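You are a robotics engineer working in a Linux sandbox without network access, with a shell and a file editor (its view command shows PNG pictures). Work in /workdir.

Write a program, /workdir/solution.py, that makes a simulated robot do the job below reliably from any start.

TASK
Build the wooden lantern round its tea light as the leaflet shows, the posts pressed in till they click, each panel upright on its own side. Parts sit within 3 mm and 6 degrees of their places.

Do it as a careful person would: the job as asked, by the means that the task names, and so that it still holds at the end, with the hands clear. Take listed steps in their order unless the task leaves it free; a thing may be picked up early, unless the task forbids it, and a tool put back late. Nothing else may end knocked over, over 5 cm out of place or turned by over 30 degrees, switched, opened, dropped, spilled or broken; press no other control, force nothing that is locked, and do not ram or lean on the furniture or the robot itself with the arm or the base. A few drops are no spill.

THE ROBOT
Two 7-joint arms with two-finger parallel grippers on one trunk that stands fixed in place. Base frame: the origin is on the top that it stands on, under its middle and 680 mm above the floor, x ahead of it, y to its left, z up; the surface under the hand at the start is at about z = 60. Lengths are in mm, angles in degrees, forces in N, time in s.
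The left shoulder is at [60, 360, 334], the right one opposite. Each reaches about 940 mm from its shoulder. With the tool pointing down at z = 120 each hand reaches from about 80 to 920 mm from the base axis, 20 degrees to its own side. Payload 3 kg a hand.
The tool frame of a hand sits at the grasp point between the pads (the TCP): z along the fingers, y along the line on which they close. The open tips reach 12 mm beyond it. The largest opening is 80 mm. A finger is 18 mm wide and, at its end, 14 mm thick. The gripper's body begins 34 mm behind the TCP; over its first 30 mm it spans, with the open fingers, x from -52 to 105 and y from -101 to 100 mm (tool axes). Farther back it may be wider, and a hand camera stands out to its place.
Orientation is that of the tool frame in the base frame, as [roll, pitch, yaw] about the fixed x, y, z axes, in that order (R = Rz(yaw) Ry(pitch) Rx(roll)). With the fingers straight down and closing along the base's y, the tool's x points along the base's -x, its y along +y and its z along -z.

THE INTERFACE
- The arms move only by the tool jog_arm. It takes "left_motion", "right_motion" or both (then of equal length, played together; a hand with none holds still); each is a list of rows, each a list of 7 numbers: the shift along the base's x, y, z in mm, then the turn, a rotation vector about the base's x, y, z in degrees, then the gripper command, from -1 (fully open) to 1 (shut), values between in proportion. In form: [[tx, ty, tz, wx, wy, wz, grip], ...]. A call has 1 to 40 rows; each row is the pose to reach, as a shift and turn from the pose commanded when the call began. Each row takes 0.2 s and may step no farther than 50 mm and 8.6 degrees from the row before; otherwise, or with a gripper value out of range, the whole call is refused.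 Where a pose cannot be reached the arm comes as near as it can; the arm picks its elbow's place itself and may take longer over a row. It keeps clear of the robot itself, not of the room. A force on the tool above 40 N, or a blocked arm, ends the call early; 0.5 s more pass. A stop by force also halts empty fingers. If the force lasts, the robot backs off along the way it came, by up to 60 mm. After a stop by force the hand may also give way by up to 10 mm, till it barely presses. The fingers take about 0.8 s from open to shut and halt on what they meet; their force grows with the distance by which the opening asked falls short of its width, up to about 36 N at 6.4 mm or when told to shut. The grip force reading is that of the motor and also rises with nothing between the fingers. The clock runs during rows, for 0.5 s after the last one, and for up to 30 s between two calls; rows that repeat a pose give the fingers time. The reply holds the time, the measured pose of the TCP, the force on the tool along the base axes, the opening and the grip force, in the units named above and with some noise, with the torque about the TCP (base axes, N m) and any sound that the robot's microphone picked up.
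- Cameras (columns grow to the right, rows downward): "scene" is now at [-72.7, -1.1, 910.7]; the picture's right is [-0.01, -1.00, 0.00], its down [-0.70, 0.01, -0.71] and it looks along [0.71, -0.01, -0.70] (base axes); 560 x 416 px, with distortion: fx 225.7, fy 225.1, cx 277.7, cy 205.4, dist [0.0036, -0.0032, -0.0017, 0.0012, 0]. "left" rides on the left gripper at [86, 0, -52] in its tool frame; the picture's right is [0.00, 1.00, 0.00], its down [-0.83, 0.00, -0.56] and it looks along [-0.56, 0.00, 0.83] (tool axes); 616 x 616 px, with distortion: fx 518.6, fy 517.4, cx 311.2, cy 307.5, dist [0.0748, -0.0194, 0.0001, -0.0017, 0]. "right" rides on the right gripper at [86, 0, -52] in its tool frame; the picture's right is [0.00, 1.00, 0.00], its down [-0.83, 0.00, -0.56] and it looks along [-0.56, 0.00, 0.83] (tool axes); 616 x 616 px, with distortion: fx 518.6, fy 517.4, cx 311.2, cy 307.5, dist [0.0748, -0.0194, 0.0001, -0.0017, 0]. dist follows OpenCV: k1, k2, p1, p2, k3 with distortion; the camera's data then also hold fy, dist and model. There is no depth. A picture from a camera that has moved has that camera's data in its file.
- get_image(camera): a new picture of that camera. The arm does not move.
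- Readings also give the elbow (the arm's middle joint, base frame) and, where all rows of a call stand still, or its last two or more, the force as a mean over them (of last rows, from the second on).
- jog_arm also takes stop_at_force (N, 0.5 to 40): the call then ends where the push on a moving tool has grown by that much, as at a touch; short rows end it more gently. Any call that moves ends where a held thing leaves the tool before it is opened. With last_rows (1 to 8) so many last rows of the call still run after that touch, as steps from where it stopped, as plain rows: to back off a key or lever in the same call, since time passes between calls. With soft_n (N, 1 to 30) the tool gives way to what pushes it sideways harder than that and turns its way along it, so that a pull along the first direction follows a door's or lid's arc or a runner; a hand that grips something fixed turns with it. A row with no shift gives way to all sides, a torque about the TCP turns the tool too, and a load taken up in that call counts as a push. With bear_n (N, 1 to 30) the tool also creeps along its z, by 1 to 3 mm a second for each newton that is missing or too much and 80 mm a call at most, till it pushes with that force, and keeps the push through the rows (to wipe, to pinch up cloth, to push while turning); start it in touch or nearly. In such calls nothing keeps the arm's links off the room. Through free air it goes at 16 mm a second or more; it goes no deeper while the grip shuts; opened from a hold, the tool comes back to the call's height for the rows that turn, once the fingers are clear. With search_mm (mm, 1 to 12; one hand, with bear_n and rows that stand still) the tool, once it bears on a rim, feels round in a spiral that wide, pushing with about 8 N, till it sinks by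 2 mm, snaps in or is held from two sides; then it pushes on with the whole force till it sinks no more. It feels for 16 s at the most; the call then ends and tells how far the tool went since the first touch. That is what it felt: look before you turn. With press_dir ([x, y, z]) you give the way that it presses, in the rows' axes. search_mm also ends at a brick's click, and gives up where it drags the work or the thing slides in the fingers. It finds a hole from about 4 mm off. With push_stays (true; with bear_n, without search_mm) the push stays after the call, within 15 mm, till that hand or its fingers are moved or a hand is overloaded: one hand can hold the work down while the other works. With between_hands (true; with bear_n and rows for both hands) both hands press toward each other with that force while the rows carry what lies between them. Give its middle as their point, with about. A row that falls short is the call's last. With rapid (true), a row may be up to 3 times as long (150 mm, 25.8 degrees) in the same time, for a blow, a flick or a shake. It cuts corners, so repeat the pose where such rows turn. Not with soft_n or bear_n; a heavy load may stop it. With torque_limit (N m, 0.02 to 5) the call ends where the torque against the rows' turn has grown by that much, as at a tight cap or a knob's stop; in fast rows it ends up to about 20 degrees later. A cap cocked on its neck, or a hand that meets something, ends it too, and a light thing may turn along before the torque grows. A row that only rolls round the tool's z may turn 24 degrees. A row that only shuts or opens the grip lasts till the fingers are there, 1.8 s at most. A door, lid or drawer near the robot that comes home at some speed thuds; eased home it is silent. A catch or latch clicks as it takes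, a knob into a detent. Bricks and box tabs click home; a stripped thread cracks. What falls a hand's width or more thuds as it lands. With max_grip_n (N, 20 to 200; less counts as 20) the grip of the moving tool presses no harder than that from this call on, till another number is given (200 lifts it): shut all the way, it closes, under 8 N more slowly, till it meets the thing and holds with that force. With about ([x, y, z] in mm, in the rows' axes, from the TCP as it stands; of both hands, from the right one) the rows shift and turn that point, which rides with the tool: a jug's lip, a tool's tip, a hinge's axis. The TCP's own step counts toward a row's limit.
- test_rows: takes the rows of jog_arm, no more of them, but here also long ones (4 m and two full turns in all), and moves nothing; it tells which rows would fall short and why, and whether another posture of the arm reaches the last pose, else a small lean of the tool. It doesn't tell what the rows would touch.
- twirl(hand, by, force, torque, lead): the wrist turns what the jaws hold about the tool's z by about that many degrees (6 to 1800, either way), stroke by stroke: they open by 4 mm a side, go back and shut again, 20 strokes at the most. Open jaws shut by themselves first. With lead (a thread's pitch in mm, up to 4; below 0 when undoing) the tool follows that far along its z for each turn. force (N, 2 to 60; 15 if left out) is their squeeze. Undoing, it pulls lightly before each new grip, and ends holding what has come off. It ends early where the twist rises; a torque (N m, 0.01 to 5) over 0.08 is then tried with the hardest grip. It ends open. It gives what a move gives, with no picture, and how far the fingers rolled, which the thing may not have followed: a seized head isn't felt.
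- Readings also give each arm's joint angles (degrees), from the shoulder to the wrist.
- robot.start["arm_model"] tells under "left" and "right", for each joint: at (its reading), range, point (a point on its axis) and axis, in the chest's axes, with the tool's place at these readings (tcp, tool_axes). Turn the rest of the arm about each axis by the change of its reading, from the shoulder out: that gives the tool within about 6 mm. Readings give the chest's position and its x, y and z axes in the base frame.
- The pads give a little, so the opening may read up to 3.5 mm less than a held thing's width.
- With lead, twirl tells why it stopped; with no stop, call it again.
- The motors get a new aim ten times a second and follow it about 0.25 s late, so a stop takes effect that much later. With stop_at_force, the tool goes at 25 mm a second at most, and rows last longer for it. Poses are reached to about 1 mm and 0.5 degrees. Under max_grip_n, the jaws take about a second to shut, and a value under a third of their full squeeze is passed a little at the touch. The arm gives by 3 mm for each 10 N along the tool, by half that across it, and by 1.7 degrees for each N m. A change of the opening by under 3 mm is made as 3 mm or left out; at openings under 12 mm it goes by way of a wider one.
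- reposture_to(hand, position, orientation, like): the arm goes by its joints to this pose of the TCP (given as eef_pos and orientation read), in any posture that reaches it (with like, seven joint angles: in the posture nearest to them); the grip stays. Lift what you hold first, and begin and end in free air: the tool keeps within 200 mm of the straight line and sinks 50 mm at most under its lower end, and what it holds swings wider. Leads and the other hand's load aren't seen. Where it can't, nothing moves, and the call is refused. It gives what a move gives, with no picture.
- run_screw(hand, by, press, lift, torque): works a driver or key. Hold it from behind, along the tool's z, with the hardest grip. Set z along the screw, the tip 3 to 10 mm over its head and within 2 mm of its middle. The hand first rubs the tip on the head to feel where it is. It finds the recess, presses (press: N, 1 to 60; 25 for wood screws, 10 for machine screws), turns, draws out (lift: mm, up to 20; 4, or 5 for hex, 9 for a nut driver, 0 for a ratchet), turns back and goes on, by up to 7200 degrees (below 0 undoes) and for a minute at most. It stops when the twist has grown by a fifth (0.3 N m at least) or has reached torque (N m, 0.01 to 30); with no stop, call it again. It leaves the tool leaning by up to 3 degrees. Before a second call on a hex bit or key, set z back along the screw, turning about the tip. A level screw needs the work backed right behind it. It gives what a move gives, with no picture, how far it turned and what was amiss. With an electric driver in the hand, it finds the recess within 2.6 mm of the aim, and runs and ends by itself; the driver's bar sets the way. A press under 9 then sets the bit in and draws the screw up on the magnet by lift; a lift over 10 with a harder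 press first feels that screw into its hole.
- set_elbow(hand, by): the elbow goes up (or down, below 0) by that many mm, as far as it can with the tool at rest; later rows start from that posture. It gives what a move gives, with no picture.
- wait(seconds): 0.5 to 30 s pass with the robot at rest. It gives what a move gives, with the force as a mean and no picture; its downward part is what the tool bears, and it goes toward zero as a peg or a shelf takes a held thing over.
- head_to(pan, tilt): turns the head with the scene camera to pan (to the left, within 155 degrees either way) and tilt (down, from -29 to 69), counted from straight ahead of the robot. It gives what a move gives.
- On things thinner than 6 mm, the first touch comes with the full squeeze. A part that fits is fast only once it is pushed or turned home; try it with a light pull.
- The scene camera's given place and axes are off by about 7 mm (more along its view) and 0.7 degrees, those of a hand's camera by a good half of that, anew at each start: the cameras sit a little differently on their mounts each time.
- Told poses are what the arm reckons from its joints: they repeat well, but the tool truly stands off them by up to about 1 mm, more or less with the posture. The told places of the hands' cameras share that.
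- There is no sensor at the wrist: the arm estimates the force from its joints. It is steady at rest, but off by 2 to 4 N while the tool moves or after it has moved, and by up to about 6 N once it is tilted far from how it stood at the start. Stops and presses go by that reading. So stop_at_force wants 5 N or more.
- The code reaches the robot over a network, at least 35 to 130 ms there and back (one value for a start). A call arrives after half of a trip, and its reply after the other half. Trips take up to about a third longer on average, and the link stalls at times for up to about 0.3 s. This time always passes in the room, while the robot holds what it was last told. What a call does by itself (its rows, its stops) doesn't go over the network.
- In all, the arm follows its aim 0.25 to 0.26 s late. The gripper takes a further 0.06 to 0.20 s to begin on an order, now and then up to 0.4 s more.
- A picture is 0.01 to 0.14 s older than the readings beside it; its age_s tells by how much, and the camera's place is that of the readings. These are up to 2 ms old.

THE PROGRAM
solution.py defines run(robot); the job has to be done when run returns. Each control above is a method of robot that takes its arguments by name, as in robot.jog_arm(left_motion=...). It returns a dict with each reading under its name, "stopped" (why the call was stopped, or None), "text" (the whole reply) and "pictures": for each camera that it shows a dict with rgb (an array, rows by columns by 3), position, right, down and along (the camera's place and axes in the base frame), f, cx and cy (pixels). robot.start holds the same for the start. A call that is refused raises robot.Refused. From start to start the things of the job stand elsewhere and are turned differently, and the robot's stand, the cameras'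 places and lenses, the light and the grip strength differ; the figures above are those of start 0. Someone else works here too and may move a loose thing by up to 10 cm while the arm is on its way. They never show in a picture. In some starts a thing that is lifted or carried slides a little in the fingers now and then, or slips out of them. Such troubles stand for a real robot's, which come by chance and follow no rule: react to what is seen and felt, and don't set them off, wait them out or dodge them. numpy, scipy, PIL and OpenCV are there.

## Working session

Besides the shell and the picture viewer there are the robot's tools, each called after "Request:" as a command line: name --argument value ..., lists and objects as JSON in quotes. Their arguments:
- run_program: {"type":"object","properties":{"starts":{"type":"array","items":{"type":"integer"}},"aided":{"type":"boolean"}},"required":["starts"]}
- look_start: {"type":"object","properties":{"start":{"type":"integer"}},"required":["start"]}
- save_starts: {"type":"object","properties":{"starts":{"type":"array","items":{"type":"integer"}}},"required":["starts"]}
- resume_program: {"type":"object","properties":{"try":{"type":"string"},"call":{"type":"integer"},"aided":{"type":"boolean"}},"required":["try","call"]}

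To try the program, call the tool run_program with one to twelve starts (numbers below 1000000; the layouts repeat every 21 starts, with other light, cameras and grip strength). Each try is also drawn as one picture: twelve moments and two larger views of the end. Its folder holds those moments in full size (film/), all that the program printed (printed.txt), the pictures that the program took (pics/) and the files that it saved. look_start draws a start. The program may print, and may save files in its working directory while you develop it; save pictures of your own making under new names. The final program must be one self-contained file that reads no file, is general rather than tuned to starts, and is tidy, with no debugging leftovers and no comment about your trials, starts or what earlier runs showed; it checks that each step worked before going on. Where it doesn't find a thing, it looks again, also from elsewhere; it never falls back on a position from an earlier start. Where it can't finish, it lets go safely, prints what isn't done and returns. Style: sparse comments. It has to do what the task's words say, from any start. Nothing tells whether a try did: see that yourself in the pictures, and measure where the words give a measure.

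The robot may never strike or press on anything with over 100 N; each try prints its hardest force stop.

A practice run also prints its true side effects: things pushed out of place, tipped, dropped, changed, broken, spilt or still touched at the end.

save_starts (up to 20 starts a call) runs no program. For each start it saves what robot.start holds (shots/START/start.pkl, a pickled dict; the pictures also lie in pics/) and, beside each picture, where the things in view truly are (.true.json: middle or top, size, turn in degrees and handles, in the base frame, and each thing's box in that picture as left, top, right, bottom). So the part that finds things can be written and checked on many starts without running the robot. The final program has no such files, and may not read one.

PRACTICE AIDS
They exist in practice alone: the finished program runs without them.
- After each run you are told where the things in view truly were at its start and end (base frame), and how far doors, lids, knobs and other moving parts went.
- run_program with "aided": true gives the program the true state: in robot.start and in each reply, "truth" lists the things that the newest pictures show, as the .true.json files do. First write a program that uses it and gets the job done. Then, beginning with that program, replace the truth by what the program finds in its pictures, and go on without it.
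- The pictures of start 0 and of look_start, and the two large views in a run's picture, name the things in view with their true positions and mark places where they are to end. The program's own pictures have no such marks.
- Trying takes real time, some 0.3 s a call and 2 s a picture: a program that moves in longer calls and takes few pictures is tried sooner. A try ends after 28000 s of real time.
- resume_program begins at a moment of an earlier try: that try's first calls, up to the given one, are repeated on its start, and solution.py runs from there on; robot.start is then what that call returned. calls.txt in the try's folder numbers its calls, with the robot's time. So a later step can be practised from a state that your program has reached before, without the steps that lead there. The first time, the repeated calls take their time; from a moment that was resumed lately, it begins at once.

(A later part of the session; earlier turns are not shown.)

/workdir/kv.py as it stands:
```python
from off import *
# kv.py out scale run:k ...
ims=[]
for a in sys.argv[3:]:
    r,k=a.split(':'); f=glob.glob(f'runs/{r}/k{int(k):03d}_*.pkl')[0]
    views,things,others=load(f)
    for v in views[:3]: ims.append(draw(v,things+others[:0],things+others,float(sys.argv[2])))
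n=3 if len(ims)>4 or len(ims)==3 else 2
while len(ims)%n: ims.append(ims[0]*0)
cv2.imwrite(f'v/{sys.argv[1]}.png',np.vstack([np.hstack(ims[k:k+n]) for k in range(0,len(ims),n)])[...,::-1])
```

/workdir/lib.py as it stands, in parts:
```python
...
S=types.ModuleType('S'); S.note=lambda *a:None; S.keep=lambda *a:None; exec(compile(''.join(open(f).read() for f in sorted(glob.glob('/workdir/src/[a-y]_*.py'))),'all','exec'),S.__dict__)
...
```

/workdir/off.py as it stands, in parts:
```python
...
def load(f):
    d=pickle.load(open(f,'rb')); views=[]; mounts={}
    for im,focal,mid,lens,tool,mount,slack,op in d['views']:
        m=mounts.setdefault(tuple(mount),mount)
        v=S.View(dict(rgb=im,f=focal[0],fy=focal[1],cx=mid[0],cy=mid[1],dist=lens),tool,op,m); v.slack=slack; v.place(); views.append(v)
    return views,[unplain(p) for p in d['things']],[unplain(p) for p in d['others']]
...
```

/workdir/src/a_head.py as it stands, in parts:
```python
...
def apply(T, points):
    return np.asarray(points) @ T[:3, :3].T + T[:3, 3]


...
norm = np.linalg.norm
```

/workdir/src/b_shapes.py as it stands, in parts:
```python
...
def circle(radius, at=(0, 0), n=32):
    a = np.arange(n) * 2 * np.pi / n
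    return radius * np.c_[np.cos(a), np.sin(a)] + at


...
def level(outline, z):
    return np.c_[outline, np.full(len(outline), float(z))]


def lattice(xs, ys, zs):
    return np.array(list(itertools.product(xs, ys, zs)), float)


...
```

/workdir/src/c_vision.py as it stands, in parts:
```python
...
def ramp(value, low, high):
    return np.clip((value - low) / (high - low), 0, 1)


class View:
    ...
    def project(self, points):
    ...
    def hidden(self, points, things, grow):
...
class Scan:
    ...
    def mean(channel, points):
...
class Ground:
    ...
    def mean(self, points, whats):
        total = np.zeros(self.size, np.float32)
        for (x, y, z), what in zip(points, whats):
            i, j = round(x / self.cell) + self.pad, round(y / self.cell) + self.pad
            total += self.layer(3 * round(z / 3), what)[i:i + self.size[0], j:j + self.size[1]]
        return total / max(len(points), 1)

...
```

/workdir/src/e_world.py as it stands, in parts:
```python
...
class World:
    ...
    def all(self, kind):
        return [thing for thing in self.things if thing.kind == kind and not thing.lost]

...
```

View /workdir/v/a.png

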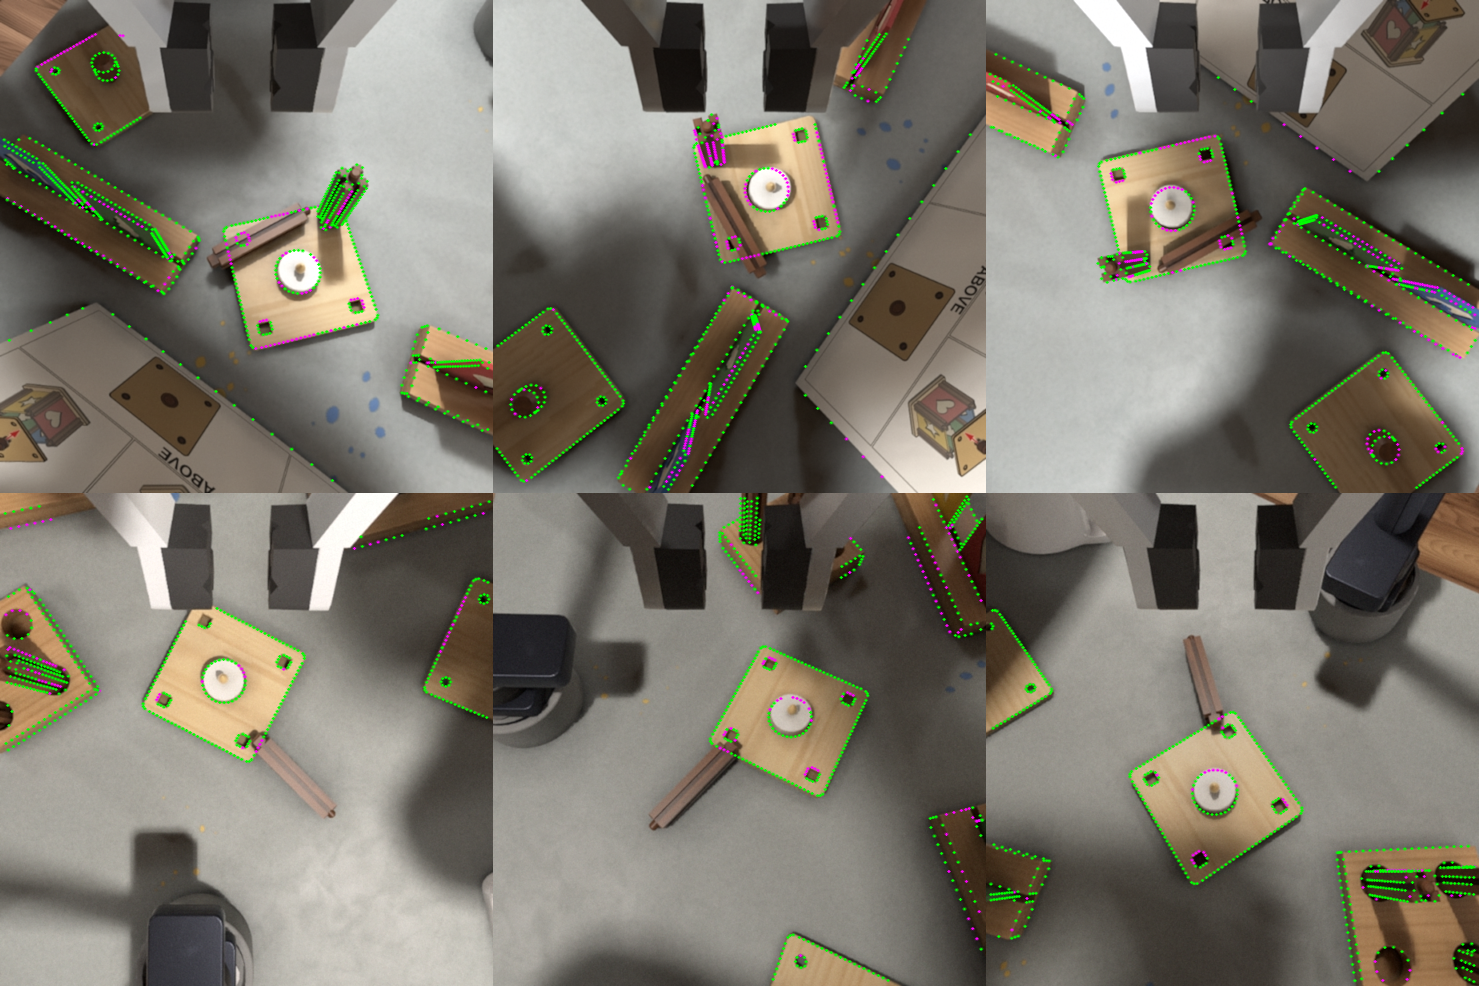

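View /workdir/v/b.png

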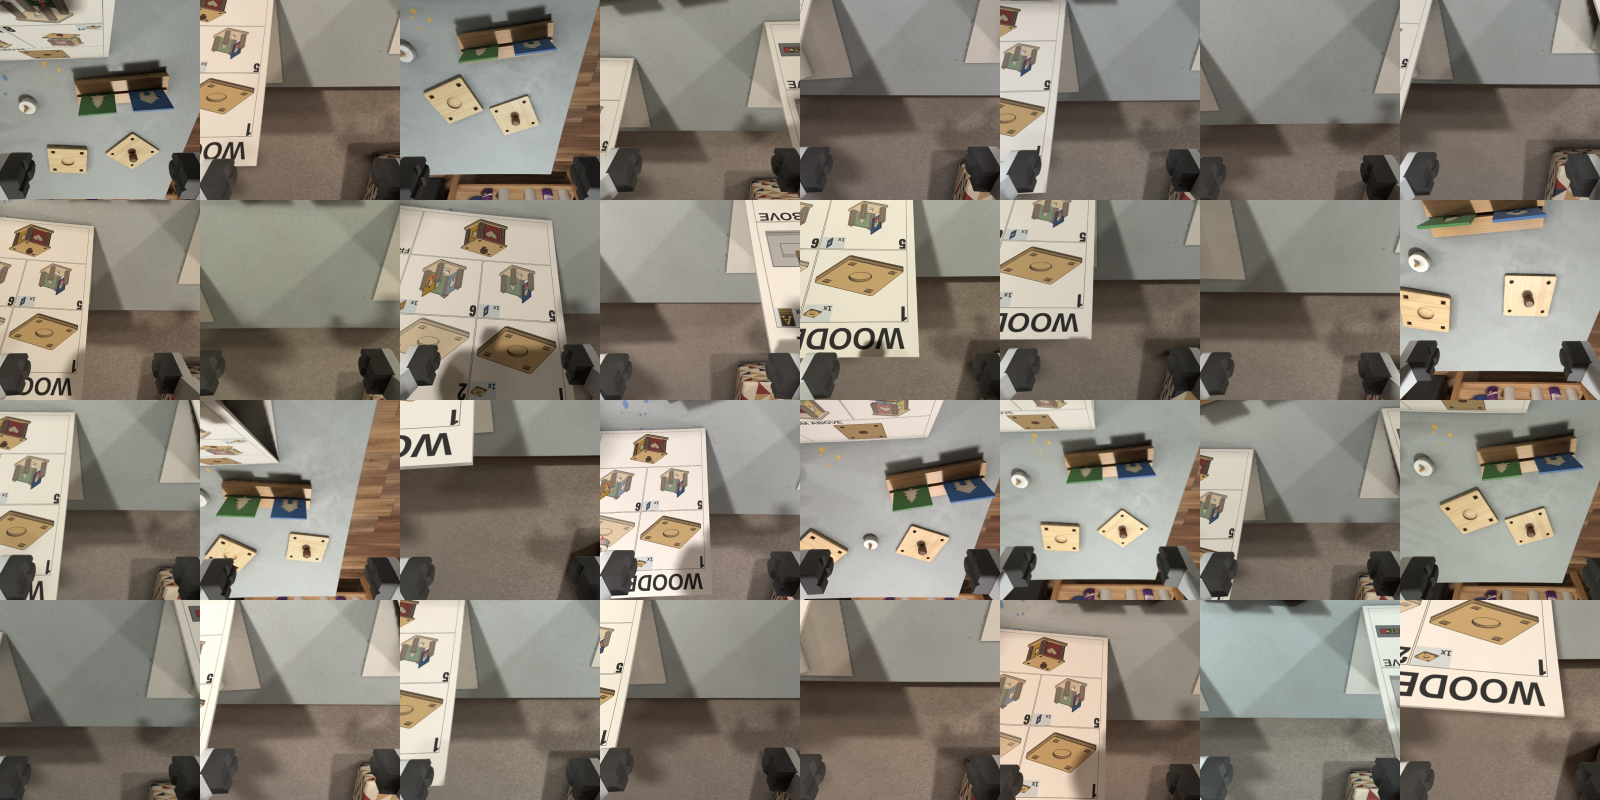

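```bash
cd /workdir && cat > t6.py <<'E'
from off import *
# rectify panels from survey views
best={n:[] for n in S.PANELS}
for f in glob.glob('runs/014_start*/k001_survey.pkl')+glob.glob('runs/014_start*/k*_round.pkl'):
    views,things,_=load(f)
    for t in things:
        if t.kind in S.PANELS:
            for v in views:
                c=S.apply(t.T,[0,0,50]); d=v.T[:3,3]-c; cos=abs(d@t.T[:3,1])/np.linalg.norm(d)
                pts=S.apply(t.T,S.lattice((-36,0,36),[0],(25,55,89)))
                if v.project(pts)[1].all() and not v.hidden(pts,[o for o in things if o is not t]+[v.fingers],0).any():
                    best[t.kind].append((cos/np.linalg.norm(d),v,t,np.sign(d@t.T[:3,1])))
ims=[]
for n in S.PANELS:
    L=sorted(best[n],key=lambda p:-p[0])[:6]; acc=[]
    for sc,v,t,sg in L:
        x,z=np.meshgrid(np.arange(-40,40,.2),np.arange(92,0,-.2))
        p=v.project(S.apply(t.T,np.dstack([x,x*0+2*sg,z])))[0].astype(np.float32)
        acc.append(cv2.remap(v.image,p,None,cv2.INTER_CUBIC))
    im=np.clip(np.mean(acc,0)*1.3,0,255).astype(np.uint8).copy(); print(n,[round(p[0]*1000,2) for p in L])
    for g in range(-30,40,10):
        for h in range(10,92,10): cv2.circle(im,(int((g+40)*5),int((92-h)*5)),1,(255,255,255),-1)
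    ims.append(im)
cv2.imwrite('v/a.png',np.hstack(ims)[...,::-1])
E
python t6.py
```

```text
fir [np.float64(0.94), np.float64(0.93), np.float64(0.91), np.float64(0.9), np.float64(0.9), np.float64(0.9)]
house [np.float64(0.89), np.float64(0.89), np.float64(0.89), np.float64(0.88), np.float64(0.64), np.float64(0.62)]
star [np.float64(0.96), np.float64(0.95), np.float64(0.95), np.float64(0.95), np.float64(0.95), np.float64(0.95)]
heart [np.float64(1.17), np.float64(1.07), np.float64(1.07), np.float64(1.06), np.float64(1.06), np.float64(1.06)]
```

View /workdir/v/a.png

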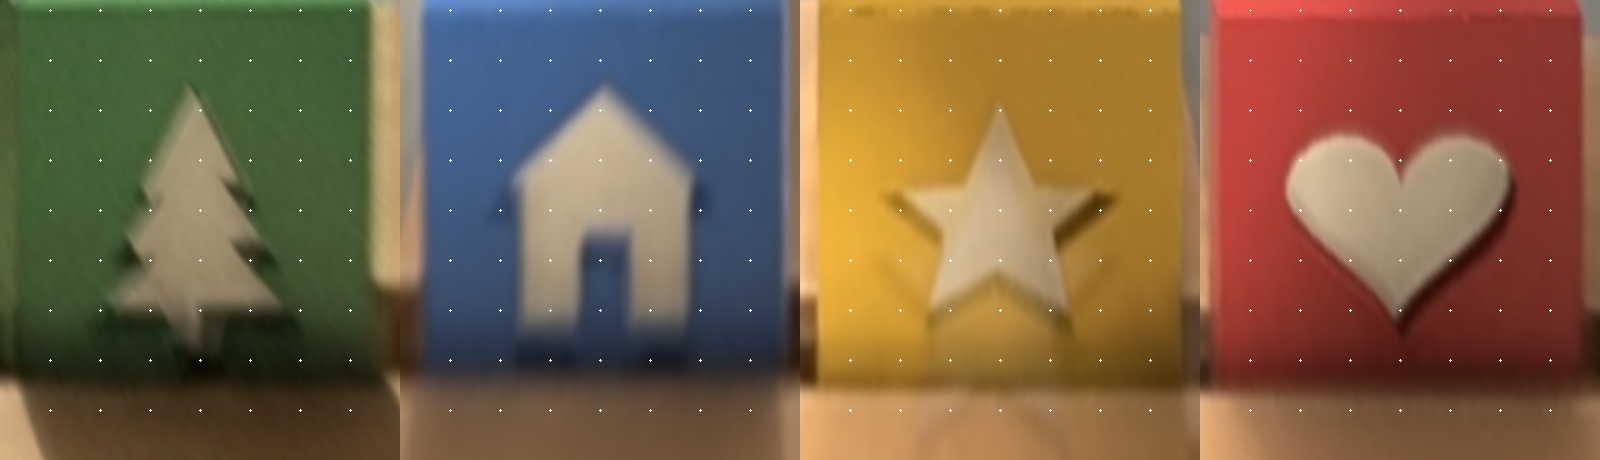

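```bash
cd /workdir && cat probe1.py | head -30; sed -n '86,93p' runs/014_start13/calls.txt | cut -c1-250; grep -n "=== slide" runs/014_start13/log.txt; python kv.py a 0.9 014_start13:11 014_start13:10
```

```text
def run(robot):
    r = _Spy(robot); link = Link(r); w = World()
    left, right = Arm(link, 'left', w), Arm(link, 'right', w); left.other, right.other = right, left
    arm = left; arm.squeeze = -0.15
    note('chain check', arm.chain.forward(arm.q[None])[0][:3,3], arm.tool[:3,3], arm.q)
    ob = arm.obstacles()
    q0 = np.array([47.18, 31.19, 32.2, 120.27, -27.93, 35.89, 9.66])
    G = arm.chain.forward(q0[None])[0]
    note('goal', G[:3, 3], yaw_of(G), ob.from_arm(q0[None]), ob.from_boxes(G[None], HAND_BODY))
    def test(T):
        d = offset(arm.tool, T); n = 10
        rep = r.test_rows(left_motion=[[*(d * k / n).tolist(), arm.squeeze] for k in range(1, n + 1)])
        q, s = arm.chain.solve(T[None], arm.q[None], 60)
        note('TEST', T[:3, 3], yaw_of(T), ob.from_arm(q), ob.from_boxes(T[None], HAND_BODY))
    for d in ([0,0,0],[0,0,-70],[-40,0,0],[-80,0,0],[0,-60,0],[0,-120,0],[60,-160,0],[-20,200,0],[-60,200,0]):
        test(shifted(G, np.array(d)))
    for dx in (0, 15, 30, 50, 80):
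        T = shifted(G, X * dx); q, s = arm.chain.solve(T[None], q0[None], 60)
        try:
            arm.swing(q[0]); note('went', dx, q[0], arm.q, ob.from_arm(q), ob.from_boxes(T[None], HAND_BODY)); break
        except Trouble as e: note('no', dx, ob.from_arm(q), ob.from_boxes(T[None], HAND_BODY))
    for c in ('scene',): r.get_image(camera=c)
86 201.9 s wait
87 202.1 s get_image
88 203.4 s jog_arm
89 204.7 s wait
90 205.0 s get_image
91 207.4 s jog_arm
92 209.4 s jog_arm
93 212.7 s reposture_to
151:=== slide right 3.47 [75.    0.    0.    0.04 -0.1  -0.  ] [-5.24 19.54 29.69]
```

View /workdir/v/a.png

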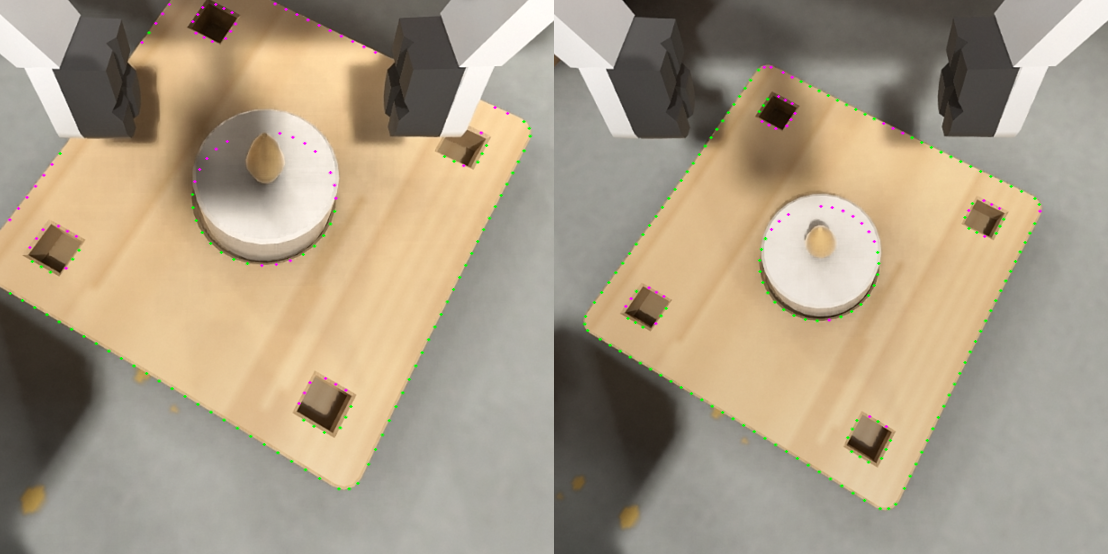

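```bash
cd /workdir && cat > t7.py <<'E'
from off import *
import collections
D=collections.defaultdict(list)
fs=glob.glob('runs/01[34]_start*/k001_survey.pkl')+glob.glob('runs/014_start*/k*_round.pkl')[::2]
for f in fs:
    views,things,_=load(f); things=[t for t in things if np.abs(t.at).sum()>0]
    for v in views[-4:]:
        soft=cv2.GaussianBlur(v.image,(0,0),1.0); L=np.log(soft+8); ch=np.dstack([L[...,0]-L[...,1],L[...,2]-L[...,1]])
        sub=ch[::6,::6].reshape(-1,2); n=np.linalg.norm(sub,axis=1)<0.15
        cast=np.median(sub[n],0); D['cast'].append([*cast,n.mean()])
        for t in things:
            P={'post':S.lattice([0],[0],(30,50,70,90)),'base':S.level(S.circle(40,n=4),12),'roof':S.level(S.circle(40,n=4),6),'panel holder':S.lattice((-80,0,80),(-18,18),[22]),'post holder':S.level(S.circle(45,n=4),21),'tea light':S.level(S.circle(13,n=4),16)}.get(t.kind)
            if t.kind in S.PANELS: P=S.lattice((-30,30),[0],(50,80))
            if P is None: continue
            P=S.apply(t.T,P); px,ins=v.project(P); ins&=~v.hidden(P,[o for o in things if o is not t]+[v.fingers],1)
            if t.kind in S.PANELS:
                d=v.T[:3,3]-t.at
                if abs(d@t.T[:3,1])/np.linalg.norm(d)<0.25: continue
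            for u,w in np.rint(px[ins]).astype(int): D[t.kind].append([*(ch[w,u]-cast),L[w,u].mean()])
for k,a in D.items():
    a=np.array(a); hue=np.degrees(np.arctan2(a[:,1],a[:,0])); sat=np.hypot(a[:,0],a[:,1])
    print(k,len(a),'r',np.percentile(a[:,0],[5,50,95]),'b',np.percentile(a[:,1],[5,50,95]),'hue',np.percentile(hue,[5,25,50,75,95]).round(),'sat',np.percentile(sat,[5,50,95]))
# post close-ups
views,things,_=load('runs/014_start11/'+[os.path.basename(p) for p in sorted(glob.glob('runs/014_start11/k*_round.pkl'))][0])
ims=[]
for v in views:
    c=v.project(np.array([[164.,-89,15]]))[0][0].astype(int); ims.append(cv2.resize(v.image[c[1]-85:c[1]+85,c[0]-85:c[0]+85].astype(np.uint8),None,fx=3,fy=3,interpolation=cv2.INTER_CUBIC))
cv2.imwrite('v/a.png',np.hstack(ims)[...,::-1])
E
python t7.py
```

```text
cast 149 r [-0.02  0.01  0.04] b [-0.07 -0.05 -0.02] hue [-112.  -89.  -76.  -71.  -57.] sat [0.02 0.05 0.07]
post holder 347 r [0.19 0.23 0.31] b [-0.32 -0.28 -0.19] hue [-52. -50. -50. -47. -44.] sat [0.27 0.36 0.44]
panel holder 656 r [0.21 0.25 0.3 ] b [-0.35 -0.3  -0.24] hue [-53. -51. -50. -49. -45.] sat [0.32 0.39 0.46]
base 211 r [-0.01  0.08  0.16] b [-0.22 -0.16 -0.05] hue [-95. -76. -61. -57. -53.] sat [0.06 0.18 0.27]
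tea light 174 r [-0.    0.02  0.07] b [-0.06  0.    0.03] hue [-43. -33.   7.  69. 114.] sat [0.01 0.03 0.09]
post 678 r [0.22 0.35 0.43] b [-0.44 -0.28 -0.14] hue [-48. -44. -40. -36. -31.] sat [0.25 0.45 0.61]
roof 193 r [0.03 0.2  0.25] b [-0.33 -0.26 -0.12] hue [-78. -60. -53. -52. -50.] sat [0.13 0.32 0.41]
heart 118 r [0.76 0.87 0.93] b [-0.11 -0.08 -0.04] hue [-8. -6. -5. -4. -3.] sat [0.77 0.87 0.93]
fir 45 r [-0.37 -0.31 -0.25] b [-0.46 -0.43 -0.37] hue [-131. -129. -126. -124. -123.] sat [0.47 0.53 0.58]
star 83 r [0.23 0.26 0.29] b [-1.04 -0.96 -0.82] hue [-77. -76. -75. -73. -72.] sat [0.86 1.   1.07]
house 14 r [-0.42 -0.31 -0.28] b [0.32 0.37 0.43] hue [128. 129. 131. 132. 135.] sat [0.44 0.48 0.6 ]
```

View /workdir/v/a.png

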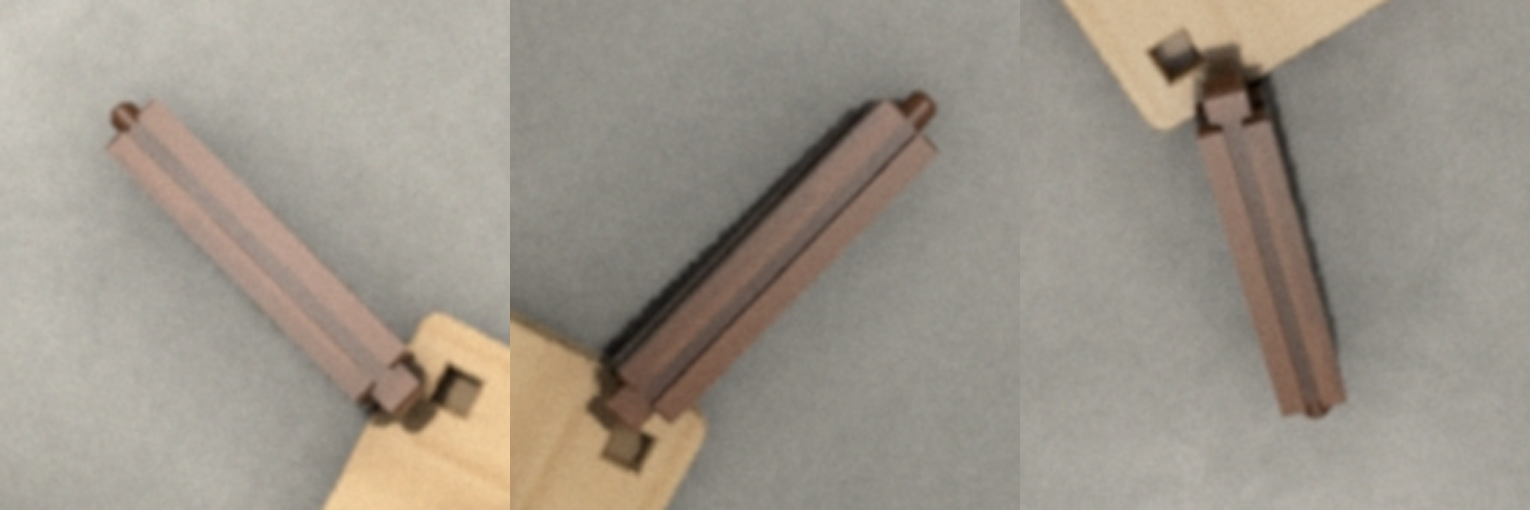

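```bash
cd /workdir && wc -l src/*.py && cat ed.py && cp -r src src_v2 && cat > t8.py <<'E'
from off import *
ims=[]
for f in ['runs/014_start10/k025_round.pkl',sorted(glob.glob('runs/014_start11/k*_round.pkl'))[0]]:
    views,things,_=load(f)
    for v in views:
        soft=cv2.GaussianBlur(v.image,(0,0),1.0); L=np.log(soft+8); ch=np.dstack([L[...,0]-L[...,1],L[...,2]-L[...,1]])
        sub=ch[::6,::6].reshape(-1,2); ch-=np.median(sub[np.linalg.norm(sub,axis=1)<0.2],0)
        hue=np.degrees(np.arctan2(ch[...,1],ch[...,0])); sat=np.hypot(ch[...,0],ch[...,1])
        m=S.ramp(hue,-50,-42)*S.ramp(hue,-8,-16)*S.ramp(sat,0.06,0.13)
        ims.append(cv2.resize((m[::-1,::-1]*255).astype(np.uint8),(400,400),interpolation=cv2.INTER_AREA))
cv2.imwrite('v/a.png',np.vstack([np.hstack(ims[:3]),np.hstack(ims[3:])]))
E
python t8.py
```

```text
   71 src/a_head.py
  214 src/b_shapes.py
  335 src/c_vision.py
   98 src/d_arm.py
   99 src/e_world.py
  258 src/f_motion.py
  184 src/g_job.py
  298 src/h_job.py
   54 src/z_dev.py
 1611 total
def sub(f,a,b):
    f='src/'+f; s=open(f).read(); assert s.count(a)==1,(f,a,s.count(a))
    open(f,'w').write(s.replace(a,b))
```

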